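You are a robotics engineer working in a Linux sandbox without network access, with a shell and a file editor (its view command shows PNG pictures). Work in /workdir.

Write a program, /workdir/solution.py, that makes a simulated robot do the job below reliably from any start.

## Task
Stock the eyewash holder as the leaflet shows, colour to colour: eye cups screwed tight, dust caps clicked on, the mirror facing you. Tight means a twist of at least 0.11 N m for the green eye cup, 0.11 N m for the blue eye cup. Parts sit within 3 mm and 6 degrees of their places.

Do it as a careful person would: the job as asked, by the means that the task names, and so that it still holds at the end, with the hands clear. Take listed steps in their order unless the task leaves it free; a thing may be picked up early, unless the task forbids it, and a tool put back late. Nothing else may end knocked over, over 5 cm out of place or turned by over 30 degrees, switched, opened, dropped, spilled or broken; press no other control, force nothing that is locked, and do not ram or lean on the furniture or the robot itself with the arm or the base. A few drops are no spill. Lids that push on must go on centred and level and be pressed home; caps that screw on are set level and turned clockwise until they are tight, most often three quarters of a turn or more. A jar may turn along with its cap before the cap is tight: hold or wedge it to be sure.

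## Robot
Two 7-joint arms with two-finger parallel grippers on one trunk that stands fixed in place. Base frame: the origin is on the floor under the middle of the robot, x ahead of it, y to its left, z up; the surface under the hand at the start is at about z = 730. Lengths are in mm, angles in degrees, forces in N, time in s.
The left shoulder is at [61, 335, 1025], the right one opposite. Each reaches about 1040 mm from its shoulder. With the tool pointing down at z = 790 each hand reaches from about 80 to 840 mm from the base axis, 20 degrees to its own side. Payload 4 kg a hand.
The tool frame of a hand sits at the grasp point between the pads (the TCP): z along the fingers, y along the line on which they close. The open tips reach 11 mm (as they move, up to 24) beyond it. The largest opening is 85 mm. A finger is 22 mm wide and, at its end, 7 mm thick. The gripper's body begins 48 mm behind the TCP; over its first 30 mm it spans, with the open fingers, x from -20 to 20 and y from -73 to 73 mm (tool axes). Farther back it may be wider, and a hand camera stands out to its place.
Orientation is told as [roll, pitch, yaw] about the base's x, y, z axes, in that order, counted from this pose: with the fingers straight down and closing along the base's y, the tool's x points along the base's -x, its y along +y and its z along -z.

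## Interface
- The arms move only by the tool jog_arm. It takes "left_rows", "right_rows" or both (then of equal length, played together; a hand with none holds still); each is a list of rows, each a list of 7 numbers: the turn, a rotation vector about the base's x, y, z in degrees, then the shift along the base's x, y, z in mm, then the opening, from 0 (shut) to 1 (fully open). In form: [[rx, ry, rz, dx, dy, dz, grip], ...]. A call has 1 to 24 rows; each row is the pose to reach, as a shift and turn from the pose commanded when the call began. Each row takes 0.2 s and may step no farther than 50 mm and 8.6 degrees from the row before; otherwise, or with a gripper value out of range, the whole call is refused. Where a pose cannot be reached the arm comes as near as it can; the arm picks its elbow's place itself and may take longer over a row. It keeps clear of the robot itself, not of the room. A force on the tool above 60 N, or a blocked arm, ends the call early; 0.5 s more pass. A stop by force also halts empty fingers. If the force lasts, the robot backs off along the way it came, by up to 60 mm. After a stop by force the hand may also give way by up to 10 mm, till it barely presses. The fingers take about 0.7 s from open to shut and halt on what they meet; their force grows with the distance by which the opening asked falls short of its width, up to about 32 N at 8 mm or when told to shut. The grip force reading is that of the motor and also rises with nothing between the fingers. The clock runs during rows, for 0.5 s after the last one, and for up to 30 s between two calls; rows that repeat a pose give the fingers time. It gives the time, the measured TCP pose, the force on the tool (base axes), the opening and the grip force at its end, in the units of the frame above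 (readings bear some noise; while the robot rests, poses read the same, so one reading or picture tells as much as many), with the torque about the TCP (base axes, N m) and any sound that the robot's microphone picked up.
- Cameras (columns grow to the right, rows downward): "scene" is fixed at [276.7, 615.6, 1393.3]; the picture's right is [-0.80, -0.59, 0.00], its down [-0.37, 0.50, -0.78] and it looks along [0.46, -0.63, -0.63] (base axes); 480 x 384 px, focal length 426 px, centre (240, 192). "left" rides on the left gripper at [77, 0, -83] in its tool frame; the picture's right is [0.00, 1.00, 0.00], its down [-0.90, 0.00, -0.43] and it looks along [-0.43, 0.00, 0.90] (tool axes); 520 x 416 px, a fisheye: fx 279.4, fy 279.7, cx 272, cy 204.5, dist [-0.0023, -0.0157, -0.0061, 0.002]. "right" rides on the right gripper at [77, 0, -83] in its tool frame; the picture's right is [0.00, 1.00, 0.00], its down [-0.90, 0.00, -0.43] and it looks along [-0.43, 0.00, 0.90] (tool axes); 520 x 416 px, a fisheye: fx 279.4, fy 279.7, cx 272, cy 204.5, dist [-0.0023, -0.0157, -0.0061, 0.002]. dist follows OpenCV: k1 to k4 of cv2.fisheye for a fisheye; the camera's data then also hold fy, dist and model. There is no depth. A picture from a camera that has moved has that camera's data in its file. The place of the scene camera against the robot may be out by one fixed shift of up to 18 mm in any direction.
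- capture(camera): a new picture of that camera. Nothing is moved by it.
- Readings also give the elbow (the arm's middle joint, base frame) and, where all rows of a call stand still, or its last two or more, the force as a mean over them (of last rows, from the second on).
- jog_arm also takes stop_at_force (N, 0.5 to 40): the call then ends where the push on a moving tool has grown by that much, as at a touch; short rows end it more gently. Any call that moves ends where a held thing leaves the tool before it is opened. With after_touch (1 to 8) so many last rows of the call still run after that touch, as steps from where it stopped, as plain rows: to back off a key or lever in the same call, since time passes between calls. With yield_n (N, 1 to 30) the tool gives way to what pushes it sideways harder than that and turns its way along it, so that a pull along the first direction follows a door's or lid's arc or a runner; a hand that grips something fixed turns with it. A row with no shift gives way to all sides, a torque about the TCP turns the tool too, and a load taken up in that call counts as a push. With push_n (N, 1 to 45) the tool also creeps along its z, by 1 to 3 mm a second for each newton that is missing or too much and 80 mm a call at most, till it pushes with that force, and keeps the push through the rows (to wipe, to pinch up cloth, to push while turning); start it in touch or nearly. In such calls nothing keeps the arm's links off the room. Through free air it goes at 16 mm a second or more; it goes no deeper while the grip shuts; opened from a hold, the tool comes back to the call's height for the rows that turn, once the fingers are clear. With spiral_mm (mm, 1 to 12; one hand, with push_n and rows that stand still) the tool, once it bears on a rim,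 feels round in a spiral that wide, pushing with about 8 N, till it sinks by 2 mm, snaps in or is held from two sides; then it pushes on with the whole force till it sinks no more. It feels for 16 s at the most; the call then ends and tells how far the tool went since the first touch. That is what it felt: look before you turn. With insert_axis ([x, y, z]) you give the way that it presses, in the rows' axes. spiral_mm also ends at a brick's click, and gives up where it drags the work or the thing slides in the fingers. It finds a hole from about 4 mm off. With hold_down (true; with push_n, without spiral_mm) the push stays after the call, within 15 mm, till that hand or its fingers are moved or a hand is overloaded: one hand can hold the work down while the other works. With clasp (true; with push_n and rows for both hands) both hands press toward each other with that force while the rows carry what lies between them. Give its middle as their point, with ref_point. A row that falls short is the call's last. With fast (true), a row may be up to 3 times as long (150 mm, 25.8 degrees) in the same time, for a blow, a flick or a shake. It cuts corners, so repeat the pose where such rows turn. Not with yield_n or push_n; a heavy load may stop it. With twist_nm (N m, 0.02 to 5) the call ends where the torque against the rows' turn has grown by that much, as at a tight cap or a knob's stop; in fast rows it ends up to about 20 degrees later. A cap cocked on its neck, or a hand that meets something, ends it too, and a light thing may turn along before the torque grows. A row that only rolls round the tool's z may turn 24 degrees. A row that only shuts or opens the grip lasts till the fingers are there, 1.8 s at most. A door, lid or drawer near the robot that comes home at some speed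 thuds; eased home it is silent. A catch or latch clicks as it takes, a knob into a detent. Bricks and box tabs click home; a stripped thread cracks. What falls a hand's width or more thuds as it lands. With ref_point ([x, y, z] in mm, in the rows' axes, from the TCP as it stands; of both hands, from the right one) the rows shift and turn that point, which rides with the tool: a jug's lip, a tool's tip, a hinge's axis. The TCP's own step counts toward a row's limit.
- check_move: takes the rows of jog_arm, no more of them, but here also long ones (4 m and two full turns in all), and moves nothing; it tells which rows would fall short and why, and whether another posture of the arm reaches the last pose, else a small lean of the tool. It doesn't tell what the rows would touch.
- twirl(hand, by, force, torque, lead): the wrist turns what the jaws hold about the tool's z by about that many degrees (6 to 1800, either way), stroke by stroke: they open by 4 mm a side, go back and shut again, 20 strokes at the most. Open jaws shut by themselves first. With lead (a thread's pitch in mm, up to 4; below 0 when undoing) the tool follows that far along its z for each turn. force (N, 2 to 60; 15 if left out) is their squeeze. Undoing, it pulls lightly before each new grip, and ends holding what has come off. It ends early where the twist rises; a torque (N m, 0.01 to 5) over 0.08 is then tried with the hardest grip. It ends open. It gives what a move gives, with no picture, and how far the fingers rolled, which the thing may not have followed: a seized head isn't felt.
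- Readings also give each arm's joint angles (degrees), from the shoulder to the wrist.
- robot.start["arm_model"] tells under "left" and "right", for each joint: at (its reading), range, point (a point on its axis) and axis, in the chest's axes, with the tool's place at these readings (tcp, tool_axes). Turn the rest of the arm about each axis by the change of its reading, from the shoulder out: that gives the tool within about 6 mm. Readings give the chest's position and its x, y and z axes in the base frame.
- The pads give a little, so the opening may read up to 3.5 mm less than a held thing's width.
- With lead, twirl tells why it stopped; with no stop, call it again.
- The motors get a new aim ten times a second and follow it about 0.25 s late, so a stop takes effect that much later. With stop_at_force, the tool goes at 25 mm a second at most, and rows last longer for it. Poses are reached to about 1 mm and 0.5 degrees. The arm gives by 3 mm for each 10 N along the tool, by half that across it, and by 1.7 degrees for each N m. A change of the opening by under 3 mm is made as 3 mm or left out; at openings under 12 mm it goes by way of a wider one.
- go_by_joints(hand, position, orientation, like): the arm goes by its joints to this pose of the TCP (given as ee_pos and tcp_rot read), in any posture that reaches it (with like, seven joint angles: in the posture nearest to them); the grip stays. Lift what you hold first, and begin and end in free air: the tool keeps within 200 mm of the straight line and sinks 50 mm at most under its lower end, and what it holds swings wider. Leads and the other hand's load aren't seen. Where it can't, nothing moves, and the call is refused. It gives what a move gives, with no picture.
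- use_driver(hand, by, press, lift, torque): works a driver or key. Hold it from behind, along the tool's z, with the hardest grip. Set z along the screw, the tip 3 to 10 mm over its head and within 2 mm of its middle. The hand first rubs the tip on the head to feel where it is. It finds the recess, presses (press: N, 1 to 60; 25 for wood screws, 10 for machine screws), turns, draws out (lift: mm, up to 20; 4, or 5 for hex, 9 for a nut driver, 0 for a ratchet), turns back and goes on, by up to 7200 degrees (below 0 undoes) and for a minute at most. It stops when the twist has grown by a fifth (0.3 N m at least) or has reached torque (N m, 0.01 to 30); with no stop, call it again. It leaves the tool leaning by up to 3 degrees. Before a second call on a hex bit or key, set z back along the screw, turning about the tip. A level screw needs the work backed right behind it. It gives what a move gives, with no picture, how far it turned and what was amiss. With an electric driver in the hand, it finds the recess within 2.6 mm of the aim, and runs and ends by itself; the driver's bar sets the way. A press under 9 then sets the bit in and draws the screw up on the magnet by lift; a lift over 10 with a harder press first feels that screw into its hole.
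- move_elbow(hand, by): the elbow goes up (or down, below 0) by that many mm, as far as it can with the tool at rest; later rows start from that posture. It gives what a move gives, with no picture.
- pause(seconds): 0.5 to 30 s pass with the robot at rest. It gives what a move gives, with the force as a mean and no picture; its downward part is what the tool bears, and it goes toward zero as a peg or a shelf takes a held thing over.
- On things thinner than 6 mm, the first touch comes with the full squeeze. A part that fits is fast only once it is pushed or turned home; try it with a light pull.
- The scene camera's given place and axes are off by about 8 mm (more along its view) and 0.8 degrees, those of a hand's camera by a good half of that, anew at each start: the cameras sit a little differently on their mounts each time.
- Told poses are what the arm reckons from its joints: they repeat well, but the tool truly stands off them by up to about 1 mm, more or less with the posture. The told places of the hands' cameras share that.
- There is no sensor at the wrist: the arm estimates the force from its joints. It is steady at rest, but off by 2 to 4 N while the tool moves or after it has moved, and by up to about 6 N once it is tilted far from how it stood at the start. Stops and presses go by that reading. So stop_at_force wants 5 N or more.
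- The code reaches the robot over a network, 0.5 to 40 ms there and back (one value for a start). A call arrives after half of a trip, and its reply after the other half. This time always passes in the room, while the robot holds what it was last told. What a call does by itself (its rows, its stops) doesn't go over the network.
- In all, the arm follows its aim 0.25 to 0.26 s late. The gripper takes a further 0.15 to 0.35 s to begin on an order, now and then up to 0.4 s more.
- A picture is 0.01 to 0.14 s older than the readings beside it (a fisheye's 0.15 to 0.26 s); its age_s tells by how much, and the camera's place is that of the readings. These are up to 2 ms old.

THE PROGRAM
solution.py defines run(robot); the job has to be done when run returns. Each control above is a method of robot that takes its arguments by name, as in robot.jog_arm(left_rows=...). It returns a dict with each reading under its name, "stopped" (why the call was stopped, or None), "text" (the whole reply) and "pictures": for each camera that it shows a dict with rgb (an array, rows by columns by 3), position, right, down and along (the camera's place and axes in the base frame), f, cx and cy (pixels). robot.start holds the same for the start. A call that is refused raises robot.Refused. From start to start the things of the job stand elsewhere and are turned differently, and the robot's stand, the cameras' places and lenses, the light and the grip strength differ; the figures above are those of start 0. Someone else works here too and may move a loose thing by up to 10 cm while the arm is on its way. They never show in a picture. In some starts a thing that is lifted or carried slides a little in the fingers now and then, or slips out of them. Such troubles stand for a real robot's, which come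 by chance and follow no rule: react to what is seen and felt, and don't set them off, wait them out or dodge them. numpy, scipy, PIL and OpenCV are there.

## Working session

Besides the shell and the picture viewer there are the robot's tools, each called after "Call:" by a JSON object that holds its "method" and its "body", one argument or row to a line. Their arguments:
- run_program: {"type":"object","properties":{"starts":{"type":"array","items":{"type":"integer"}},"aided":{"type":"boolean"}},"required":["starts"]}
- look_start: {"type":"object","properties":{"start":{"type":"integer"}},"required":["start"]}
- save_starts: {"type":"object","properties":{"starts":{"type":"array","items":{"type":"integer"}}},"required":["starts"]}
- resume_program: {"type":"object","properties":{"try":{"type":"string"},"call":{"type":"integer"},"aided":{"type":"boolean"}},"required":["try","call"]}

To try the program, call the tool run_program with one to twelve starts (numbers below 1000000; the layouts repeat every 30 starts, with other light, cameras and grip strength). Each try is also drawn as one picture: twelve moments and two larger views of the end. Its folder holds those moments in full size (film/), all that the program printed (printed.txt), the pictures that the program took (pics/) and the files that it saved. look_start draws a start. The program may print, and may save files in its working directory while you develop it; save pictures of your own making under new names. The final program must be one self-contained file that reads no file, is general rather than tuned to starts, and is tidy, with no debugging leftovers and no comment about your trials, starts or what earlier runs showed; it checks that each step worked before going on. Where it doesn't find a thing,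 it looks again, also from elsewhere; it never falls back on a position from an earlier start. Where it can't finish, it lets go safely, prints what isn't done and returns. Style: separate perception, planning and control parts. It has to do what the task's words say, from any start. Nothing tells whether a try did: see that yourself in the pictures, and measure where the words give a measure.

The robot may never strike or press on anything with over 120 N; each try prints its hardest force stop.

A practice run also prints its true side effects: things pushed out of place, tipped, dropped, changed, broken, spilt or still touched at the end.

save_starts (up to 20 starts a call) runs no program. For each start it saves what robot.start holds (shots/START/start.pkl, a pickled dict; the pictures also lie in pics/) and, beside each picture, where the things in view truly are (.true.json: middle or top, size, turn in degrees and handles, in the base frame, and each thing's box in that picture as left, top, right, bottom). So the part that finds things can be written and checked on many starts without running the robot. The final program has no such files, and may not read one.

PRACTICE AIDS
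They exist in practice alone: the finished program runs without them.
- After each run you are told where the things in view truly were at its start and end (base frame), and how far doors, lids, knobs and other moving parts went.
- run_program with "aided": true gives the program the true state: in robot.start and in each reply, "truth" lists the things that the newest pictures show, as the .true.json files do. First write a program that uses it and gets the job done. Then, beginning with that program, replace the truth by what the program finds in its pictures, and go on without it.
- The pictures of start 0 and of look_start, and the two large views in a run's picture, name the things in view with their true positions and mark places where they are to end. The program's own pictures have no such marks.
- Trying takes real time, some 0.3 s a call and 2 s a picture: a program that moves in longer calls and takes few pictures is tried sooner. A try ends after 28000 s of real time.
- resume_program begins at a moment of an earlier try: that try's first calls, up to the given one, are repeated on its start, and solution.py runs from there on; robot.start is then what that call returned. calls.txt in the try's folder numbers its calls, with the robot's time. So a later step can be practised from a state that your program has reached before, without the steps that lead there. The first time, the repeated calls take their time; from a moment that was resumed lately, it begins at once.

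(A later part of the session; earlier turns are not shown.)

```bash
cd /workdir; cat src/b_models.py
```

```text
# ======================================================================================
# Models: the shapes of the parts, of the holder and of the gripper
# ======================================================================================

class Solid:
    """A convex body between two polygons, perhaps with a bore right through it."""

    def __init__(self, bottom, top, colour=None, bore=None, traced=True):
        self.bottom, self.top, self.colour, self.bore, self.traced = bottom, top, colour, bore, traced
        corners = np.vstack([bottom, top])
        self.low, self.high = corners.min(0), corners.max(0)
        ahead = np.roll(bottom, -1, 0) - bottom
        normals = unit(np.vstack([np.cross(ahead, top - bottom), np.cross(ahead[0], ahead[1]),
                                  np.cross(ahead[0], ahead[1])]))
        anchors = np.vstack([bottom, bottom[0], top[0]])
        self.normals = normals * np.sign(((anchors - corners.mean(0)) * normals).sum(1))[:, None]
        self.offsets = (self.normals * anchors).sum(1)

    def distance(self, points):
        """Distance to the body (a little short of it off a corner), below 0 inside."""
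        outside = (points @ self.normals.T - self.offsets).max(-1)
        if self.bore is None:
            return outside
        return np.maximum(outside, -(points @ self.bore.normals[:-2].T - self.bore.offsets[:-2]).max(-1))

    def entry(self, eye, rays):
        """How far each ray goes before it meets the body, and the normal of the face it meets."""
        enter, leave, face_in, _ = _span(self.normals, self.offsets, eye, rays)
        normal = self.normals[face_in]
        if self.bore is not None:
            bore_in, bore_out, _, face_out = _span(self.bore.normals[:-2], self.bore.offsets[:-2], eye, rays)
            through = (bore_in < enter) & (enter < bore_out)
            enter = np.where(through, bore_out, enter)
            normal = np.where(through[:, None], -self.bore.normals[face_out], normal)
        return np.where((enter < leave) & (enter > 0), enter, np.inf), normal

    def edges(self, eye):
        """Both ends of every edge that could show from the eye."""
        facing = self.normals[:-2] @ eye > self.offsets[:-2]
        shows = (facing != np.roll(facing, 1)) | (len(facing) == 4)
        rims = [self.bottom, self.top] + ([self.bore.bottom, self.bore.top] if self.bore else [])
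        return (np.vstack(rims + [self.bottom[shows]]),
                np.vstack([np.roll(rim, -1, 0) for rim in rims] + [self.top[shows]]))

    def skin(self, spacing):
        """Points all over the outside, with their normals."""
        def steps(length):
            return np.linspace(0, 1, max(2, math.ceil(length / spacing) + 1))
        points, normals = [], []
        count = len(self.bottom)
        girth = np.linalg.norm(self.top[1] - self.top[0])
        for i in range(0, count, 1 if count == 4 else max(1, min(4, int(spacing / girth)))):
            j = (i + 1) % count
            for across in steps(np.linalg.norm(self.top[j] - self.top[i]))[:-1]:
                a = self.bottom[i] + across * (self.bottom[j] - self.bottom[i])
                b = self.top[i] + across * (self.top[j] - self.top[i])
                rows = [(a, b, i)]
                for rim, end, face in ((self.bottom, a, -2), (self.top, b, -1)):
                    inner = rim.mean(0) if self.bore is None else (
                        self.bore.bottom if face == -2 else self.bore.top)[i] + end - rim[i]
                    rows.append((end + 0.25 * (inner - end), end + 0.75 * (inner - end), face))
                for start, end, face in rows:
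                    line = start + np.outer(steps(np.linalg.norm(end - start)), end - start)
                    points.append(line)
                    normals.append(np.tile(self.normals[face], (len(line), 1)))
        return np.vstack(points), np.vstack(normals)


def _span(normals, offsets, eye, rays):
    """Where rays enter and leave the space inside some planes, and through which of them."""
    rate = rays @ normals.T
    reach = (offsets - normals @ eye) / np.where(np.abs(rate) < 1e-9, 1e-9, rate)
    going_in = np.where(rate <= -1e-9, reach, -np.inf)
    going_out = np.where(rate > -1e-9, reach, np.inf)
    return going_in.max(1), going_out.min(1), going_in.argmax(1), going_out.argmin(1)


def _circle(x, y, z, radius):
    angles = np.linspace(0, 2 * np.pi, 32, endpoint=False)
    return vec(x, y, z) + radius * 1.003 * np.column_stack([np.cos(angles), np.sin(angles), 0 * angles])


def _oblong(x, y, z):
    return np.array([[x[0], y[0], z], [x[1], y[0], z], [x[1], y[1], z], [x[0], y[1], z]], float)


def drum(z, radius, colour=None, at=(0, 0), bore=None, traced=True):
    """An upright cylinder, or a cone if two radii are given."""
    lower, upper = np.broadcast_to(radius, 2)
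    hole = bore and drum(z, bore, at=at)
    return Solid(_circle(*at, z[0], lower), _circle(*at, z[1], upper), colour, hole, traced)


def block(x, y, z, colour=None, wall=None, traced=True):
    x, y = sorted(x), sorted(y)
    hole = wall and block((x[0] + wall, x[1] - wall), (y[0] + wall, y[1] - wall), z)
    return Solid(_oblong(x, y, z[0]), _oblong(x, y, z[1]), colour, hole, traced)


def link(start, end, half_thickness, half_width):
    """A bar between two points of the y-z plane."""
    start, end = vec(0, *start), vec(0, *end)
    along = unit(end - start)
    across = np.cross(along, vec(1, 0, 0)) * half_thickness
    section = np.array([vec(i * half_width, 0, 0) + j * across for i, j in ((-1, -1), (1, -1), (1, 1), (-1, 1))])
    overhang = along * half_thickness * 0.7
    return Solid(start - overhang + section, end + overhang + section)


class Shape:
    """A rigid thing made of solids."""

    def __init__(self, solids):
        self.solids = solids
        self.low = np.min([s.low for s in solids], 0)
        self.high = np.max([s.high for s in solids], 0)
        self.middle = (self.low + self.high) / 2
        self.radius = np.linalg.norm(self.high - self.low) / 2

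    def distance(self, points, limit):
        """The least distance of some points to the shape, at most `limit`."""
        points = points[np.all((points > self.low - limit) & (points < self.high + limit), 1)]
        for solid in self.solids if len(points) else ():
            margin = max(limit, 0.0)
            near = points[np.all((points > solid.low - margin) & (points < solid.high + margin), 1)]
            if len(near):
                limit = min(limit, float(solid.distance(near).min()))
        return limit

    def cast(self, eye, rays):
        """For each ray: the distance to the first hit, the solid that is hit, and the normal there."""
        depths, normals = zip(*(solid.entry(eye, rays) for solid in self.solids))
        first, each = np.argmin(depths, 0), np.arange(len(rays))
        return np.array(depths)[first, each], first, np.array(normals)[first, each]

    @lru_cache(maxsize=None)
    def skin(self, spacing):
        """Points on the outside with their normals and the numbers of their solids."""
        points, normals = zip(*(solid.skin(spacing) for solid in self.solids))
        owner = np.repeat(np.arange(len(points)), [len(p) for p in points])
        points, normals = np.vstack(points), np.vstack(normals)
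        bare = np.min([solid.distance(points + 0.3 * normals) for solid in self.solids], 0) > 0
        return points[bare], normals[bare], owner[bare]


class Kind(Shape):
    """A sort of thing.  Its frame sits in the middle of its foot, with x along its length.

    `period` is the turn after which it looks the same (0 for round things).  `key` tells how to
    spot it: a colour, the height at which that shows, and the size of the patch.
    `creased` marks light things, whose upper faces stand out against their own sides.
    """

    def __init__(self, name, solids, key, period=0, creased=False):
        super().__init__(solids)
        self.name, self.key, self.period, self.creased = name, key, period, creased
        self.height = self.high[2]


def bottle_kind(colour):
    return Kind(f"{colour} bottle", [
        drum((0, 62), 26, "white"), drum((62, 95), 26, colour), drum((95, 102), 26, "white"),
        drum((102, 115), (26, 13), "white"), drum((115, 130), 12, "white")], ("bright", 122, 36), creased=True)


def cup_kind(colour):
    return Kind(f"{colour} eye cup", [
        drum((0, 19), 16, colour, bore=12.5), drum((19, 34), (13, 17.8), colour, bore=(9, 15.5)),
        drum((34, 42), 17.8, colour, bore=15.8)], (colour, 30, 32))


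def cap_kind(colour):
    return Kind(f"{colour} dust cap", [
        drum((0, 15), 20.7, f"pale {colour}"), drum((15, 19), (20.7, 15.5), f"pale {colour}")],
        (f"pale {colour}", 12, 38))


def pod_kind(colour):
    pale = f"pale {colour}"
    return Kind(f"{colour} pod", [
        drum((0, 12), 9, pale, traced=False), drum((12, 35), 9, pale), drum((35, 59), 9, colour),
        drum((59, 63), 9, pale), drum((63, 71), (9, 4), pale), block((-6, 6), (-1.5, 1.5), (71, 82), colour)],
        (colour, 58, 18), period=180)


BOTTLES = {colour: bottle_kind(colour) for colour in ("green", "blue")}
CUPS = {colour: cup_kind(colour) for colour in ("green", "blue")}
CAPS = {colour: cap_kind(colour) for colour in ("green", "blue")}
PODS = {colour: pod_kind(colour) for colour in ("yellow", "pink")}
PACK = Kind("eye pad pack", [
    block((-24, 24), (-11, 11), (0, 44), "white"), block((-24, 24), (-11, 11), (44, 62), "white")],
    ("bright", 62, 26), period=180, creased=True)
MIRROR = Kind("mirror", [block((-35, 35), (-3, 3), (0, 118))], ("bright", 118, 20), period=180, creased=True)

TRAY_FLOOR = 4.0
TRAY = Kind("tray", [
    block((-95, 95), (-115, 115), (0, TRAY_FLOOR), "white", traced=False),
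    block((-95, 95), (-115, 115), (TRAY_FLOOR, 12), "white", wall=4)], ("white", 4, 200), period=180)

HOLDER_FLOOR = 8.0
WELLS = {"green": (-112, 17), "blue": (112, 17)}
SOCKETS = {colour: [(x, y) for x in (-54, 54, -18, 18)] for colour, y in (("yellow", -5), ("pink", -45))}
POCKETS = [(-112, -45), (112, -45)]
RAILS = (0, 45)
PLATE = (56.5, 64.5)
SOCKET_RIM, WELL_RIM, POCKET_RIM, RAIL_RIM = 30.0, 46.5, 31.0, 70.0


def holder_kind():
    solids = [block((-150, 150), (-66, 66), (0, HOLDER_FLOOR), "green", traced=False),
              block((-150, 150), PLATE, (HOLDER_FLOOR, 112), "green", traced=False)]
    for colour, places in SOCKETS.items():
        for at in places:
            solids += [drum((HOLDER_FLOOR, 26), 13, "green", at, bore=9.8, traced=False),
                       drum((26, SOCKET_RIM), 13.3, colour, at, bore=9.6)]
    for colour, at in WELLS.items():
        solids += [drum((HOLDER_FLOOR, 41), 31, "green", at, bore=27, traced=False),
                   drum((41, WELL_RIM), 31.3, colour, at, bore=26.7, traced=False)]
    for x, y in POCKETS:
        solids.append(block((x - 28, x + 28), (y - 15, y + 15), (HOLDER_FLOOR, POCKET_RIM), "green", 3.2, False))
    for side in (-1, 1):
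        solids.append(block((side * 30, side * 41), (38, 52), (HOLDER_FLOOR, RAIL_RIM), "green", traced=False))
    return Kind("holder", solids, ("rings", SOCKET_RIM, 90), period=360)


HOLDER = holder_kind()


def fingertip(opening):
    """How far the fingertips reach beyond the TCP."""
    return math.sqrt(57.5 ** 2 - (opening / 2 - 5.7) ** 2) - 33


@lru_cache(maxsize=None)
def gripper(opening):
    """The hand in its tool frame, at an opening in whole mm."""
    tip, half = fingertip(opening), opening / 2
    swing = math.radians(45.8 * (1 - opening / 85))
    solids = [block((-15, 15), (-25, 25), (-66, -48)), block((-20, 20), (-42, 42), (-100, -66)),
              drum((-150, -100), 39), drum((-300, -150), 44), block((62, 104), (-16, 16), (-114, -81)),
              block((39, 64), (-6, 6), (-126, -102)), block((40, 86), (-46, 46), (-170, -145)),
              block((-55, -32), (-16, 16), (-120, -82))]
    for side in (-1, 1):
        knuckle, heel = (side * (half + 7.5), tip - 44.5), (side * (half + 25.5), tip - 51)
        crank = (side * (30.6 + 31.5 * math.cos(swing) + 4.1 * math.sin(swing)),
                 -83.5 + 31.5 * math.sin(swing) - 4.1 * math.cos(swing))
        solids += [block((-11, 11), (side * half, side * (half + 7.5)), (tip - 39, tip)),
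                   link((side * 13.2, -77.5), knuckle, 6.3, 19.5), link(knuckle, heel, 6, 13.5),
                   link(heel, crank, 6, 13.5), link(crank, (side * 30.6, -83.5), 7, 8)]
    return Shape(solids)


@dataclass(eq=False)
class Thing:
    """A shape at a place."""
    kind: Shape
    frame: Frame
    score: float = 1.0

    @property
    def middle(self):
        return self.frame.out(self.kind.middle)

    def depth(self, eye, rays):
        """How far rays from an eye go before they meet the thing."""
        depth = np.full(len(rays), np.inf)
        to_middle = self.middle - eye
        near = to_middle @ to_middle - (rays @ to_middle) ** 2 < self.kind.radius ** 2
        if near.any():
            depth[near] = self.kind.cast(self.frame.into(eye), rays[near] @ self.frame.axes)[0]
        return depth
```

```bash
cd /workdir; cat src/c_perception.py src/e_control.py
```

```text
# ======================================================================================
# Perception
# ======================================================================================

class View:
    """A picture of a hand camera.  `mount` corrects the camera's told place (shift and turn)."""

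    def __init__(self, picture, tool, opening, mount):
        self.lens = picture
        self.rgb = cv2.GaussianBlur(np.asarray(picture["rgb"], np.float32), (0, 0), 0.6)
        u, _, v = np.linalg.svd(np.column_stack([picture["right"], picture["down"], picture["along"]]))
        self.told = Frame(vec(*picture["position"]), u @ v)
        self.tool = tool
        self.hand = Thing(gripper(int(round(np.clip(opening, 0, 85)))), tool)
        self.set_mount(mount)

    def set_mount(self, mount):
        self.camera = self.told @ Frame(mount[:3], turned_by(mount[3:]))
        self.eye = self.camera.origin

    def project(self, points):
        local, lens = self.camera.into(points), self.lens
        off_axis = np.hypot(local[..., 0], local[..., 1]) + 1e-9
        angle = np.minimum(np.arctan2(off_axis, local[..., 2]), 1.4)
        scale = angle * np.polyval([*lens["dist"][::-1], 1], angle * angle) / off_axis
        return np.stack([lens["f"] * scale * local[..., 0] + lens["cx"],
                         lens["fy"] * scale * local[..., 1] + lens["cy"]], -1)

    def covers(self, pixels):
        """Which pixels lie in the picture and within the lens's bright circle."""
        rows, columns = self.rgb.shape[:2]
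        inside = np.all((pixels > 4) & (pixels < [columns - 5, rows - 5]), -1)
        return inside & (np.linalg.norm(pixels - [self.lens["cx"], self.lens["cy"]], axis=-1) < 268)

    def sees(self, points, things=()):
        """Which points are in the picture, with neither the hand nor one of the things before them."""
        sight = points - self.eye
        distance = np.linalg.norm(sight, axis=1)
        rays = sight / distance[:, None]
        seen = self.covers(self.project(points))
        for thing in (self.hand, *things):
            seen[seen] = thing.depth(self.eye, rays[seen]) > distance[seen] - 1.0
        return seen


def sample(image, pixels):
    """Values of an image between its pixels."""
    flat = np.asarray(pixels, np.float32).reshape(-1, 2)
    padded = np.resize(flat, (-(-len(flat) // 1024), 1024, 2))
    values = cv2.remap(image, padded, None, cv2.INTER_LINEAR)
    return values.reshape(-1, *image.shape[2:])[:len(flat)].reshape(*np.shape(pixels)[:-1], *image.shape[2:])


def outline(view, thing, others=()):
    """Points where the thing should show an edge, and the edges' directions, in the thing's frame."""
    kind, eye = thing.kind, thing.frame.into(view.eye)
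    pixel = np.linalg.norm(eye - kind.middle) / view.lens["f"]
    starts, ends = (np.vstack(e) for e in zip(*(s.edges(eye) for s in kind.solids if s.traced)))
    spans = np.linalg.norm(np.cross(ends - starts, unit(starts - eye)), axis=1)
    marks = np.arange(0.5, spans.sum(), max(1.6 * pixel, spans.sum() / 900))
    edge = np.searchsorted(np.cumsum(spans), marks)
    points = ends[edge] + (starts - ends)[edge] * ((np.cumsum(spans)[edge] - marks) / spans[edge])[:, None]
    along = unit(ends - starts)[edge]
    across = unit(np.cross(along, points - eye)) * 0.35
    distance = np.linalg.norm(points - eye, axis=1)
    (depth_a, solid_a, normal_a), (depth_b, solid_b, normal_b) = (
        kind.cast(eye, unit(points + side * across - eye)) for side in (-1, 1))
    depth_a, depth_b = np.minimum(depth_a, 1e4), np.minimum(depth_b, 1e4)
    colours = np.array([str(s.colour) for s in kind.solids])
    unhidden = np.maximum(depth_a, depth_b) > distance - 1.0
    shows = (colours[solid_a] != colours[solid_b]) | (np.maximum(depth_a, depth_b) > distance + 5)
    if kind.creased:
        shows |= np.abs(normal_a[:, 2] - normal_b[:, 2]) > 0.6
    keep = unhidden & shows & (np.minimum(depth_a, depth_b) < 1e4)
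    for side in (-1, 1):
        keep[keep] = view.sees(thing.frame.out(points[keep] + side * across[keep] * 6 * pixel), others)
    return points[keep], along[keep]


def edge_normals(view, points, along):
    pixels = view.project(points)
    tangent = unit(view.project(points + 0.1 * along) - pixels)
    return pixels, np.stack([tangent[..., 1], -tangent[..., 0]], -1)


def find_edges(view, pixels, normals, reach):
    """Look for an edge to either side of each pixel: its offset along the normal and its contrast."""
    step = 0.25
    offsets = np.arange(-reach - 1, reach + 1.01, step)
    aside = np.stack([normals[:, 1], -normals[:, 0]], -1)[:, None]
    line = pixels[:, None] + offsets[None, :, None] * normals[:, None]
    profile = sum(sample(view.rgb, line + k * aside) for k in (-0.7, 0, 0.7)) / 3
    slope = np.linalg.norm(profile[:, 6:] - profile[:, :-6], axis=2)
    before, at, after = slope[:, :-2], slope[:, 1:-1], slope[:, 2:]
    offsets = offsets[4:-4]
    peaks = np.where((at >= before) & (at > after), np.sqrt(at) * np.exp(-0.7 * (offsets / reach) ** 2), 0)
    each, best = np.arange(len(pixels)), peaks.argmax(1)
    before, at, after = before[each, best], at[each, best], after[each, best]
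    fine = np.clip((before - after) / (2 * (before - 2 * at + after) - 1e-9), -1, 1)
    return offsets[best] + step * fine, np.where(peaks[each, best] > 0, at, 0)


class Matches:
    """The edges of a picture that belong to a thing's outline."""

    def __init__(self, view, frame, points, along, reach):
        self.view, self.points = view, points
        pixels, self.normals = edge_normals(view, frame.out(points), along @ frame.axes.T)
        self.offset, self.contrast = find_edges(view, pixels, self.normals, reach)
        self.pixels = pixels + self.normals * self.offset[:, None]
        self.weight = np.clip((self.contrast - 4) / 14, 0, 1) ** 0.5

    def errors(self, frame):
        return ((self.view.project(frame.out(self.points)) - self.pixels) * self.normals).sum(1) * self.weight


def displaced(frame, amounts, freedoms, pivot):
    """The frame after a motion: `freedoms` has one row (shift, turn about the pivot) for each amount."""
    motion = amounts @ freedoms
    turn = turned_by(motion[3:])
    return Frame(pivot + turn @ (frame.origin - pivot) + motion[:3], turn @ frame.axes)


def solve(errors, count, softness):
    """Robust least squares for some amounts that are expected to be of the order of 1."""
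    def all_errors(amounts):
        misfit = errors(amounts) / softness
        return np.r_[np.sign(misfit) * np.sqrt(np.log1p(misfit ** 2)) * softness, 0.5 * amounts]
    return least_squares(all_errors, np.zeros(count), max_nfev=8, diff_step=None).x


def on_table(kind):
    """The ways in which a standing thing may be off: two shifts and, unless it is round, a turn."""
    return np.diag([10.0, 10, 0, 0, 0, 15])[[0, 1, 5] if kind.period else [0, 1]]


def fit(view, thing, freedoms, others=(), reaches=(3.0, 2.0, 1.5)):
    """Move a thing until its outline lies on the picture's edges."""
    frame, total, pivot = thing.frame, np.zeros(len(freedoms)), thing.middle
    points, along = outline(view, thing, others)
    if len(points) < 12:
        return Thing(thing.kind, frame, 0.0)
    for reach in reaches:
        matches = Matches(view, frame, points, along, reach)
        total = solve(lambda a: matches.errors(displaced(thing.frame, a, freedoms, pivot)), len(freedoms), reach / 4)
        frame = displaced(thing.frame, total, freedoms, pivot)
    matches = Matches(view, frame, points, along, 1.5)
    return Thing(thing.kind, frame, float(np.mean(matches.weight * np.exp(-(matches.offset / 1.0) ** 2))))


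def calibrate(views, holder):
    """Find a camera's mount, and the holder's place, from views of the sockets from several sides."""
    freedoms, scale = on_table(HOLDER), vec(4, 4, 4, 0.6, 0.6, 0.6)
    frames = [fit(view, holder_seen, freedoms).frame for view, holder_seen in zip(views, holder)]
    start, pivot = frames[0], frames[0].origin
    outlines = [outline(view, Thing(HOLDER, frame)) for view, frame in zip(views, frames)]

    def apply(amounts):
        for view in views:
            view.set_mount(amounts[:6] * scale)
        return displaced(start, amounts[6:], freedoms, pivot)

    def errors(amounts):
        frame = apply(amounts)
        return np.concatenate([m.errors(frame) for m in matches])

    for reach, softness in ((2.5, 8.0), (2.5, 1.0), (1.5, 0.5)):
        matches = [Matches(view, frame, *lines, reach) for view, frame, lines in zip(views, frames, outlines)]
        amounts = solve(errors, 9, softness)
        frames = [apply(amounts)] * len(views)
    return amounts[:6] * scale, frames[0], float(np.median(np.abs(errors(amounts))))


# ======================================================================================
# Control
# ======================================================================================

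FULL_OPENING = 85.0
ROWS_PER_CALL = 24


class Link:
    """The robot together with its newest readings."""

    def __init__(self, robot):
        self.robot = robot
        self.readings = robot.start

    def call(self, tool, **arguments):
        try:
            self.readings = getattr(self.robot, tool)(**arguments)
        except self.robot.Refused as refusal:
            raise Trouble(f"{tool} was refused: {refusal}") from refusal
        return self.readings


class Hand:
    """One arm with its gripper and camera."""

    def __init__(self, link, name):
        self.link, self.name, self.side = link, name, SIDE[name]
        self.opening = min(FULL_OPENING, self.width)
        self.pose = Pose(self.frame.origin, spin=-180.0 * self.side)
        self.aim = self.frame
        self.mount = np.zeros(6)

    def reading(self, key):
        return self.link.readings[f"{self.name}_{key}"]

    @property
    def width(self):
        return float(self.reading("grip_width"))

    @property
    def frame(self):
        turn = Rotation.from_euler("xyz", self.reading("tcp_rot"), degrees=True).as_matrix()
        return Frame(vec(*self.reading("ee_pos")), turn @ FINGERS_DOWN)

    def look(self):
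        self.link.call("pause", seconds=0.5)
        picture = self.link.robot.capture(camera=self.name)["pictures"][self.name]
        return View(picture, self.frame, self.width, self.mount)

    def grip(self, opening):
        self.opening = opening
        self._jog([self.aim])
        return self.width

    def move(self, *poses, step=45.0, opening=None):
        """Go through the poses in straight lines, slowing down at each."""
        if opening is not None:
            self.opening = opening
        stops = (self.pose,) + poses
        rows = [pose for a, b in zip(stops, stops[1:]) for pose in _eased(a, b, step)]
        for first in range(0, len(rows), ROWS_PER_CALL - 4):
            batch = rows[first:first + ROWS_PER_CALL - 4]
            stopped = self._jog([pose.frame for pose in batch])
            self.pose = batch[-1]
            if stopped:
                self._take_stock()
                raise Trouble(f"the {self.name} arm was stopped: {stopped}")
        self._arrive(poses[-1])

    def feel(self, pose, force=6.0):
        """Go slowly to a pose; tell whether something was touched on the way."""
        count = int(np.clip(math.ceil(self.pose.gap(pose)[0] / 5), 1, ROWS_PER_CALL))
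        rows = [self.pose.toward(pose, (i + 1) / count).frame for i in range(count)]
        touched = bool(self._jog(rows, stop_at_force=force))
        self.pose = pose
        if touched:
            self._take_stock()
        return touched

    def take_posture(self, pose):
        """Go to a pose by the joints, into the posture with the elbow up and out."""
        angles = Rotation.from_matrix(pose.axes @ FINGERS_DOWN).as_euler("xyz", degrees=True)
        self.link.call("go_by_joints", hand=self.name, position=pose.position.tolist(),
                       orientation=angles.tolist(), like=arm_joints(self.name, pose).tolist())
        self.pose, self.aim = pose, self.frame

    def _jog(self, frames, **options):
        grip = float(np.clip(self.opening / FULL_OPENING, 0, 1))
        rows = [[*turn_vector(f.axes @ self.aim.axes.T).tolist(), *(f.origin - self.aim.origin).tolist(), grip]
                for f in frames]
        reply = self.link.call("jog_arm", **{f"{self.name}_rows": rows}, **options)
        self.aim = frames[-1]
        return reply["stopped"]

    def _take_stock(self):
        """Go on from where the hand really is."""
        self.aim = self.frame
        twist = (self.aim.axes @ self.pose.axes.T)
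        heading = self.pose.heading + math.degrees(math.atan2(twist[1, 0], twist[0, 0]))
        self.pose = replace(self.pose, position=self.aim.origin, heading=heading)

    def _off_by(self, pose):
        here = self.frame
        return (np.linalg.norm(here.origin - pose.position),
                np.linalg.norm(turn_vector(here.axes @ pose.axes.T)))

    def _arrive(self, pose):
        distance, angle = self._off_by(pose)
        if distance > 4 or angle > 2:
            self._take_stock()
            raise Trouble(f"the {self.name} arm fell short by {distance:.0f} mm and {angle:.0f} degrees")


def _eased(start, end, step):
    """Poses one row apart from start to end, with a half step at either end."""
    distance, angle = start.gap(end)
    count = math.ceil(max(distance / step, angle / (8.0 * min(1.0, step / 30)), 1e-6))
    shares = [(i + 0.5) / count for i in range(count)] + [1.0]
    return [start.toward(end, share) for share in shares]
```

```bash
cd /workdir; cat tmp/dev.py tmp/md.py tmp/lay.py; cat tmp/gather.py; cat tmp/t_cal.py
```

```text
import sys,glob,pickle,time,re
sys.path.insert(0,'/workdir/tmp')
from md import montage
exec(compile(''.join(open(f).read() for f in sorted(glob.glob('/workdir/src/[a-z]_*.py'))),'sol','exec'))
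np.set_printoptions(suppress=True,precision=2,linewidth=200)
FILES=sorted(glob.glob('/workdir/runs/01[89]*/data.pkl'))
def kind_of(n):
    c=n.split()[0]
    return HOLDER if 'holder' in n else BOTTLES[c] if 'bottle' in n else CUPS[c] if 'cup' in n else CAPS[c] if 'cap' in n else PODS[c] if 'pod' in n else PACK if 'pack' in n else MIRROR
def true_things(T):
    return [Thing(kind_of(t['name']),Frame.upright(*t['centre'][:2],t['foot_top_z'][0],t['yaw'])) for t in T]
def mkview(p,mount=np.zeros(6)): return View(p,Frame(*p['tool']),p['width'],mount)
def draw(view,things,others=(),sc=3,box=None,gain=1.3):
    P=[view.project(t.frame.out(outline(view,t,[o for o in others if o is not t])[0])) for t in things];P=np.vstack(P)
    if box is None:
        c=view.project(things[0].middle) if len(P)==0 else (P.min(0)+P.max(0))/2;box=(c[0]-150/sc*1.0,c[1]-150/sc,300/sc,300/sc)
    x,y,w,h=box;M=np.array([[sc,0,-x*sc],[0,sc,-y*sc]],float)
    im=cv2.warpAffine(np.asarray(view.lens['rgb']),M,(int(w*sc),int(h*sc)),flags=cv2.INTER_CUBIC).astype(np.float32)*gain
    for u,v in (P-[x,y])*sc:
        if 0<=u<im.shape[1]-1 and 0<=v<im.shape[0]-1: im[int(round(v)),int(round(u))]=(255,0,0)
    return im
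def grid_init(view,t,span=12,step=2):
    pts,al=outline(view,t);best=None
    if len(pts)<10: return t
    ch=view.rgb[...,0];P,N,own=t.kind.skin(4.)
    k=np.array([t.kind.solids[i].colour in('yellow','pink') for i in own])&(N[:,2]>.9);P=t.frame.out(P[k])
    g=np.arange(-span,span+.1,step);D=np.array([[a,b,0] for a in g for b in g])
    s=sample(ch,view.project(P[None]+D[:,None])).mean(1)
    return Thing(t.kind,t.frame.shifted(D[s.argmax()]))
import sys,cv2,numpy as np,pickle
def montage(ims,names,cols,out='tmp/a.png',sc=1,gam=0.7):
    o=[]
    for im,n in zip(ims,names):
        im=(255*(np.clip(im,0,255)/255.)**gam).astype(np.uint8)[:,:,::-1]
        im=cv2.resize(np.ascontiguousarray(im),None,fx=sc,fy=sc,interpolation=cv2.INTER_CUBIC if sc>1 else cv2.INTER_AREA)
        cv2.putText(im,str(n),(5,15),0,0.5,(0,255,255),1);o.append(im)
    H=max(i.shape[0] for i in o);W=max(i.shape[1] for i in o)
    o=[np.pad(i,((0,H-i.shape[0]+2),(0,W-i.shape[1]+2),(0,0))) for i in o]
    while len(o)%cols:o.append(o[0]*0)
    cv2.imwrite(out,np.vstack([np.hstack(o[i:i+cols]) for i in range(0,len(o),cols)]))
if __name__=='__main__':
    d=pickle.load(open(sys.argv[1],'rb'));ks=sys.argv[4:] or [k for k in d if k!='truth']
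    ks=[k for k in d if str(k) in map(str,ks)]
    montage([d[k]['rgb'] for k in ks],ks,int(sys.argv[3]),sc=float(sys.argv[2]))
import json,glob,numpy as np
def things(s):
    out=[]
    for c in('scene','left','right'):
        for t in json.load(open(f'shots/{s}/pics/000_{c}.true.json'))['things']:
            if not any(o['name']==t['name'] and o['centre']==t['centre'] for o in out): out.append(t)
    return out
if __name__=='__main__':
  for s in range(30):
    T=things(s);g=lambda n:[t for t in T if t['name']==n]
    m=g('mirror');h=g('eyewash holder')[0]
    line=f"{s:2d} holder {h['centre'][:2]} {h['yaw']:5.0f} "
    if m:
        m=m[0];a=np.radians(m['yaw']);X=np.array([np.cos(a),np.sin(a),0]);best=[]
        for lean in(-20,0,20):
            W=np.r_[m['centre'][:2],840]+334*(np.array([0,0,np.cos(np.radians(lean))])-X*np.sin(np.radians(lean)))
            best.append(round(np.linalg.norm(W-[60,330,1025])))
        line+=f"mirror {m['centre'][:2]} {m['yaw']} {m['tilt']} reach {best}"
    line+=f" G {[t['centre'] for t in g('green eyewash bottle')]} B {[t['centre'] for t in g('blue eyewash bottle')]}"
    print(line)

import pickle
class View:
    n=0
    def __init__(s,picture,frame,width,mount): s.d=dict(picture,tool=(frame.origin,frame.axes),width=width)
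def cam_pose(c,heading,pitch):
    p=Pose(vec(0,0,0),heading,pitch);return p.at(vec(*c)-p.axes@[77,0,-83])
def ok(h,p):
    q=arm_joints(h.name,p);return q is not None and 18<q[3]<138 and abs(q[5])<110 and abs(q[6])<165
def run(robot):
    link=Link(robot);H={n:Hand(link,n) for n in SIDE};out={}
    T=robot.start['truth'];out['truth']=T
    def shot(h,name):
        pass
        link.call('pause',seconds=0.5);c=robot.capture(camera=h.name)
        out[h.name[0]+'_'+name]=dict(c['pictures'][h.name],tool=(h.frame.origin,h.frame.axes),width=h.width,truth=c.get('truth'))
        for t in c.get('truth',[]):
            if not any(o['name']==t['name'] and np.linalg.norm(np.subtract(o['centre'],t['centre']))<5 for o in T): T.append(t);print('NEW',h.name,name,t['name'],t['centre'],t['yaw'])
    def go(h,p,name,**k):
        if not ok(h,p): return
        try:
            z=max(h.pose.position[2],p.position[2],975);a=h.pose.at([*h.pose.position[:2],z]);b=p.at([*p.position[:2],z])
            if not ok(h,a): a=a.shifted(vec(-60,0,0))
            if not ok(h,b): b=b.shifted(vec(-60,0,0))
            h.move(a,b,p,**k);shot(h,name)
        except Trouble as e:
            print('TROUBLE',name,e);h.take_posture(home(h))
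    home=lambda h:Pose(vec(520,330*h.side,1050),0,15)
    for h in H.values(): h.take_posture(home(h));shot(h,'s0')
    get=lambda n:[t for t in T if n in t['name']]
    hold=get('holder')[0];c=vec(*hold['centre'])
    for h in H.values():
        s=h.side
        go(h,Pose(vec(690,270*s,1020),0,32),'s1')
        go(h,Pose(vec(580,50*s,1040),0,20),'s2')
        for pitch in(25,35,45):
            p=cam_pose([c[0]+10,c[1],1040],0,pitch)
            if ok(h,p): go(h,p,'h0');break
        F=Frame.upright(c[0],c[1],730,hold['yaw']);r=F.out([0,-25,30])
        for k,(hd,pitch) in enumerate(((0,35),(-90*s,25),(-140*s,0),(50*s,20))):
            p=Pose(vec(0,0,0),hd,pitch);look=p.axes@vec(-.43,0,.903);p=cam_pose(r-look*235,hd,pitch)
            p=p.raised(max(0,900-p.position[2]));go(h,p,'c%d'%k)
        col={1:'green',-1:'blue'}[s]
        for t in get(col+' eyewash'):
            for pitch in(30,45):
                p=Pose(vec(*t['centre'])+[0,0,20],math.degrees(math.atan2(t['centre'][1]-330*s,t['centre'][0]-60)),pitch).backed(95)
                if ok(h,p): go(h,p,'bottle');break
        pods=get({1:'pink',-1:'yellow'}[s]);ty=pods[0]['yaw']+90;pc=np.mean([t['centre'] for t in pods[:4]],0)
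        go(h,Pose(pc+[-25,0,20],ty,20).backed(75),'pods',opening=32)
        for t in get('pack'):
            if t['centre'][1]*s>0: go(h,Pose(vec(*t['centre'])+[0,0,25],ty,25).raised(90),'pack',opening=64)
        for t in get(col+' eye cup'): go(h,Pose(vec(*t['centre'])+[0,0,125],ty-90*s,0),'cup',opening=55)
        for t in get(col+' dust'): go(h,Pose(vec(*t['centre'])+[0,0,125],ty+90*s,0),'cap',opening=58)
        if s==1:
            for t in get('mirror'): go(h,Pose(vec(*t['centre'])+[0,0,110],ty-90,15),'mirror',opening=26)
        go(h,home(h),'s3',opening=85)
    pickle.dump(out,open('data.pkl','wb'))
from dev import *
out={}
for f in FILES:
    d=pickle.load(open(f,'rb'));T=true_things(d['truth']);H=[t for t in T if t.kind is HOLDER][-1]
    for h in 'lr':
        ks=[k for k in d if re.match(h+'_(c\\d|h0)',k)]
        if '28' in f and h=='l': continue
        t0=time.time();vs=[mkview(d[k]) for k in ks]
        m,fr,res=calibrate(vs,[grid_init(v,H) for v in vs]);out[f,h]=m
        per=[fit(v,Thing(HOLDER,fr),on_table(HOLDER)) for v in vs]
        print(f[-20:-9],h,len(ks),m,(fr.origin-H.frame.origin)[:2],round(wrap(fr.yaw-H.frame.yaw),1),'res %.2f'%res,np.array([np.linalg.norm(p.frame.origin-fr.origin) for p in per]),np.array([p.score for p in per]),'%.1fs'%(time.time()-t0))
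pickle.dump(out,open('tmp/mounts.pkl','wb'))
```

```bash
cd /workdir; python tmp/lay.py | cut -c1-200; ls runs | tail -40; ls runs/019*
```

```text
 0 holder [633.0, -18.0]   106 mirror [732.0, 350.0] -89.0 2 reach [693, 689, 695] G [[834.0, 162.0, 795.0]] B [[838.0, -145.0, 795.0]]
 1 holder [594.0, 20.0]    41 mirror [661.0, 404.0] -88.0 2 reach [620, 624, 639] G [[654.0, 308.0, 799.0]] B [[786.0, -222.0, 795.0]]
 2 holder [716.0, 44.0]    19 mirror [713.0, 335.0] -92.0 2 reach [671, 670, 680] G [[852.0, 371.0, 795.0]] B [[806.0, -139.0, 795.0]]
 3 holder [558.0, 47.0]    -1 mirror [617.0, 300.0] -89.0 2 reach [592, 577, 576] G [[627.0, 203.0, 799.0]] B [[710.0, -191.0, 795.0]]
 4 holder [672.0, -47.0]   -15 mirror [756.0, 338.0] -82.0 2 reach [731, 712, 703] G [[831.0, 181.0, 795.0]] B [[729.0, -253.0, 799.0]]
 5 holder [606.0, -18.0]   161 mirror [682.0, 356.0] -90.0 2 reach [641, 640, 651] G [[724.0, 146.0, 795.0]] B [[747.0, -219.0, 795.0]]
 6 holder [666.0, -90.0]  -166 mirror [751.0, 297.0] -101.0 2 reach [697, 708, 729] G [[818.0, 70.0, 795.0]] B [[794.0, -326.0, 795.0]]
 7 holder [592.0, 25.0]  -179 mirror [609.0, 269.0] -99.0 2 reach [574, 572, 584] G [[715.0, 176.0, 795.0]] B [[797.0, -260.0, 795.0]]
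 8 holder [633.0, -36.0]    -2 mirror [611.0, 328.0] -91.0 2 reach [576, 571, 579] G [[762.0, 321.0, 795.0]] B [[695.0, -260.0, 795.0]]
 9 holder [633.0, -23.0]    -4 mirror [675.0, 300.0] -96.0 2 reach [633, 634, 645] G [[764.0, 239.0, 795.0]] B [[762.0, -261.0, 795.0]]
10 holder [657.0, 120.0]    33 mirror [670.0, 448.0] -84.0 2 reach [635, 639, 654] G [[848.0, 409.0, 795.0]] B [[691.0, -242.0, 799.0]]
11 holder [552.0, 27.0]   -42 mirror [629.0, 380.0] -82.0 2 reach [602, 590, 591] G [[648.0, 288.0, 799.0]] B [[637.0, -234.0, 799.0]]
12 holder [578.0, -113.0]    19 mirror [616.0, 248.0] -99.0 2 reach [587, 581, 589] G [[808.0, 209.0, 795.0]] B [[695.0, -425.0, 795.0]]
13 holder [633.0, -43.0]   -10 mirror [663.0, 243.0] -95.0 2 reach [639, 627, 627] G [[752.0, 154.0, 795.0]] B [[768.0, -252.0, 795.0]]
14 holder [683.0, -50.0]   159 mirror [713.0, 291.0] -94.0 2 reach [675, 671, 678] G [[822.0, 252.0, 795.0]] B [[733.0, -354.0, 799.0]]
15 holder [574.0, -11.0]   160 mirror [624.0, 394.0] -95.0 2 reach [571, 587, 615] G [[724.0, 267.0, 795.0]] B [[780.0, -209.0, 795.0]]
16 holder [650.0, -22.0]   -50 mirror [770.0, 349.0] -90.0 2 reach [728, 726, 734] G [[833.0, 236.0, 795.0]] B [[884.0, -324.0, 795.0]]
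17 holder [667.0, 60.0]  -158 mirror [668.0, 352.0] -90.0 2 reach [628, 626, 636] G [[779.0, 340.0, 795.0]] B [[763.0, -127.0, 795.0]]
18 holder [673.0, 76.0]  -171 mirror [717.0, 358.0] -85.0 2 reach [685, 674, 675] G [[895.0, 357.0, 795.0]] B [[900.0, -259.0, 795.0]]
19 holder [590.0, -9.0]   -91 mirror [732.0, 342.0] -87.0 2 reach [698, 688, 690] G [[845.0, 168.0, 795.0]] B [[753.0, -325.0, 799.0]]
20 holder [616.0, -154.0]   -19 mirror [609.0, 232.0] -90.0 2 reach [603, 577, 564] G [[719.0, 73.0, 795.0]] B [[669.0, -376.0, 799.0]]
21 holder [650.0, 33.0]    -4 mirror [764.0, 389.0] -96.0 2 reach [706, 722, 748] G [[779.0, 192.0, 795.0]] B [[894.0, -179.0, 795.0]]
22 holder [682.0, -46.0]    32 mirror [716.0, 295.0] -92.0 2 reach [681, 674, 677] G [[827.0, 276.0, 795.0]] B [[737.0, -392.0, 799.0]]
23 holder [661.0, 57.0]   164 mirror [712.0, 372.0] -93.0 2 reach [663, 670, 688] G [[904.0, 318.0, 795.0]] B [[820.0, -116.0, 795.0]]
24 holder [673.0, -86.0]     7 mirror [726.0, 301.0] -92.0 2 reach [689, 683, 688] G [[889.0, 206.0, 795.0]] B [[777.0, -238.0, 795.0]]
25 holder [598.0, -58.0]  -152 mirror [614.0, 260.0] -95.0 2 reach [589, 578, 580] G [[778.0, 270.0, 795.0]] B [[634.0, -369.0, 799.0]]
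26 holder [667.0, -14.0]    -2 mirror [709.0, 339.0] -92.0 2 reach [666, 666, 677] G [[804.0, 319.0, 795.0]] B [[791.0, -143.0, 795.0]]
27 holder [561.0, 0.0]     3 mirror [613.0, 330.0] -83.0 2 reach [592, 573, 566] G [[772.0, 318.0, 795.0]] B [[706.0, -242.0, 795.0]]
28 holder [735.0, -130.0]   144 mirror [709.0, 187.0] -97.0 2 reach [697, 681, 676] G [[934.0, 180.0, 795.0]] B [[859.0, -423.0, 795.0]]
29 holder [605.0, -77.0]    -6 mirror [681.0, 304.0] -89.0 2 reach [651, 639, 638] G [[776.0, 89.0, 795.0]] B [[714.0, -364.0, 799.0]]
002_start1
004_start0
005_start19
006_start0
008_start259
009_start259
010_start259
011_start259
012_start259
013_start259
014_start259
015_start259
016_start259
017_start259
018_start0
018_start28
018_start7
019_start1
019_start10
019_start11
019_start12
019_start16
019_start2
019_start20
019_start21
019_start25
019_start3
019_start4
019_start6
runs/019_start1:
calls.txt
data.pkl
film
film.png
pics
printed.txt
solution.py

runs/019_start10:
calls.txt
data.pkl
film
film.png
pics
printed.txt
solution.py

runs/019_start11:
calls.txt
data.pkl
film
film.png
pics
printed.txt
solution.py

runs/019_start12:
calls.txt
data.pkl
film
film.png
pics
printed.txt
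solution.py

runs/019_start16:
calls.txt
data.pkl
film
film.png
pics
printed.txt
solution.py

runs/019_start2:
calls.txt
data.pkl
film
film.png
pics
printed.txt
solution.py

runs/019_start20:
calls.txt
data.pkl
film
film.png
pics
printed.txt
solution.py

runs/019_start21:
calls.txt
data.pkl
film
film.png
pics
printed.txt
solution.py

runs/019_start25:
calls.txt
data.pkl
film
film.png
pics
printed.txt
solution.py

runs/019_start3:
calls.txt
data.pkl
film
film.png
pics
printed.txt
solution.py

runs/019_start4:
calls.txt
data.pkl
film
film.png
pics
printed.txt
solution.py

runs/019_start6:
calls.txt
data.pkl
film
film.png
pics
printed.txt
solution.py
```

View /workdir/start0/pics/000_scene.png

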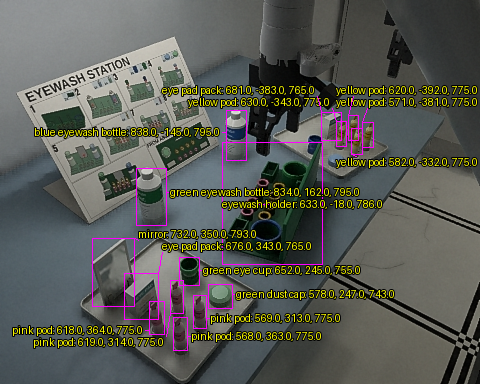

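```bash
cd /workdir; python tmp/md.py runs/019_start16/data.pkl 1 3 l_s0 l_s1 l_s2 r_s0 r_s1 r_s2; python - <<'E'
import pickle
d=pickle.load(open('runs/019_start16/data.pkl','rb'))
print(list(d))
for t in d['truth']: print(t)
E
```

```text
['truth', 'l_s0', 'r_s0', 'l_s1', 'l_s2', 'l_h0', 'l_c0', 'l_c1', 'l_c2', 'l_c3', 'l_bottle', 'l_pods', 'l_pack', 'l_cup', 'l_cap', 'l_s3', 'r_s1', 'r_s2', 'r_h0', 'r_c0', 'r_c1', 'r_c2', 'r_c3', 'r_bottle', 'r_pods', 'r_pack', 'r_s3']
{'name': 'eyewash holder', 'centre': [650.0, -22.0, 786.0], 'size': [300.0, 132.0, 112.0], 'yaw': -50.0, 'tilt': 0, 'foot_top_z': [730.0, 842.0]}
{'name': 'green eyewash bottle', 'centre': [833.0, 236.0, 795.0], 'size': [52.0, 52.0, 130.0], 'yaw': 109.0, 'tilt': 0, 'foot_top_z': [730.0, 860.0]}
{'name': 'pink pod', 'centre': [603.0, 315.0, 775.0], 'size': [18.0, 18.0, 82.0], 'yaw': -90.0, 'tilt': 0, 'foot_top_z': [734.0, 816.0]}
{'name': 'pink pod', 'centre': [602.0, 365.0, 775.0], 'size': [18.0, 18.0, 82.0], 'yaw': -90.0, 'tilt': 0, 'foot_top_z': [734.0, 816.0]}
{'name': 'pink pod', 'centre': [653.0, 315.0, 775.0], 'size': [18.0, 18.0, 82.0], 'yaw': -90.0, 'tilt': 0, 'foot_top_z': [734.0, 816.0]}
{'name': 'pink pod', 'centre': [652.0, 365.0, 775.0], 'size': [18.0, 18.0, 82.0], 'yaw': -90.0, 'tilt': 0, 'foot_top_z': [734.0, 816.0]}
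{'name': 'eye pad pack', 'centre': [710.0, 343.0, 765.0], 'size': [48.0, 22.0, 62.0], 'yaw': -90.0, 'tilt': 0, 'foot_top_z': [734.0, 796.0]}
{'name': 'blue eyewash bottle', 'centre': [884.0, -324.0, 795.0], 'size': [52.0, 52.0, 130.0], 'yaw': -65.0, 'tilt': 0, 'foot_top_z': [730.0, 860.0]}
{'name': 'yellow pod', 'centre': [564.0, -320.0, 775.0], 'size': [18.0, 18.0, 82.0], 'yaw': -90.0, 'tilt': 0, 'foot_top_z': [734.0, 816.0]}
{'name': 'yellow pod', 'centre': [564.0, -370.0, 775.0], 'size': [18.0, 18.0, 82.0], 'yaw': -90.0, 'tilt': 0, 'foot_top_z': [734.0, 816.0]}
{'name': 'yellow pod', 'centre': [614.0, -320.0, 775.0], 'size': [18.0, 18.0, 82.0], 'yaw': -90.0, 'tilt': 0, 'foot_top_z': [734.0, 816.0]}
{'name': 'yellow pod', 'centre': [614.0, -370.0, 775.0], 'size': [18.0, 18.0, 82.0], 'yaw': -90.0, 'tilt': 0, 'foot_top_z': [734.0, 816.0]}
{'name': 'eye pad pack', 'centre': [672.0, -349.0, 765.0], 'size': [48.0, 22.0, 62.0], 'yaw': -90.0, 'tilt': 0, 'foot_top_z': [734.0, 796.0]}
{'name': 'mirror', 'centre': [770.0, 349.0, 793.0], 'size': [70.0, 6.0, 118.0], 'yaw': -90.0, 'tilt': 2, 'foot_top_z': [734.0, 852.0]}
{'name': 'green eye cup', 'centre': [685.0, 245.0, 755.0], 'size': [36.0, 36.0, 42.0], 'yaw': -90.0, 'tilt': 0, 'foot_top_z': [734.0, 776.0]}
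{'name': 'green dust cap', 'centre': [611.0, 249.0, 743.0], 'size': [42.0, 42.0, 19.0], 'yaw': -90.0, 'tilt': 0, 'foot_top_z': [734.0, 753.0]}
```

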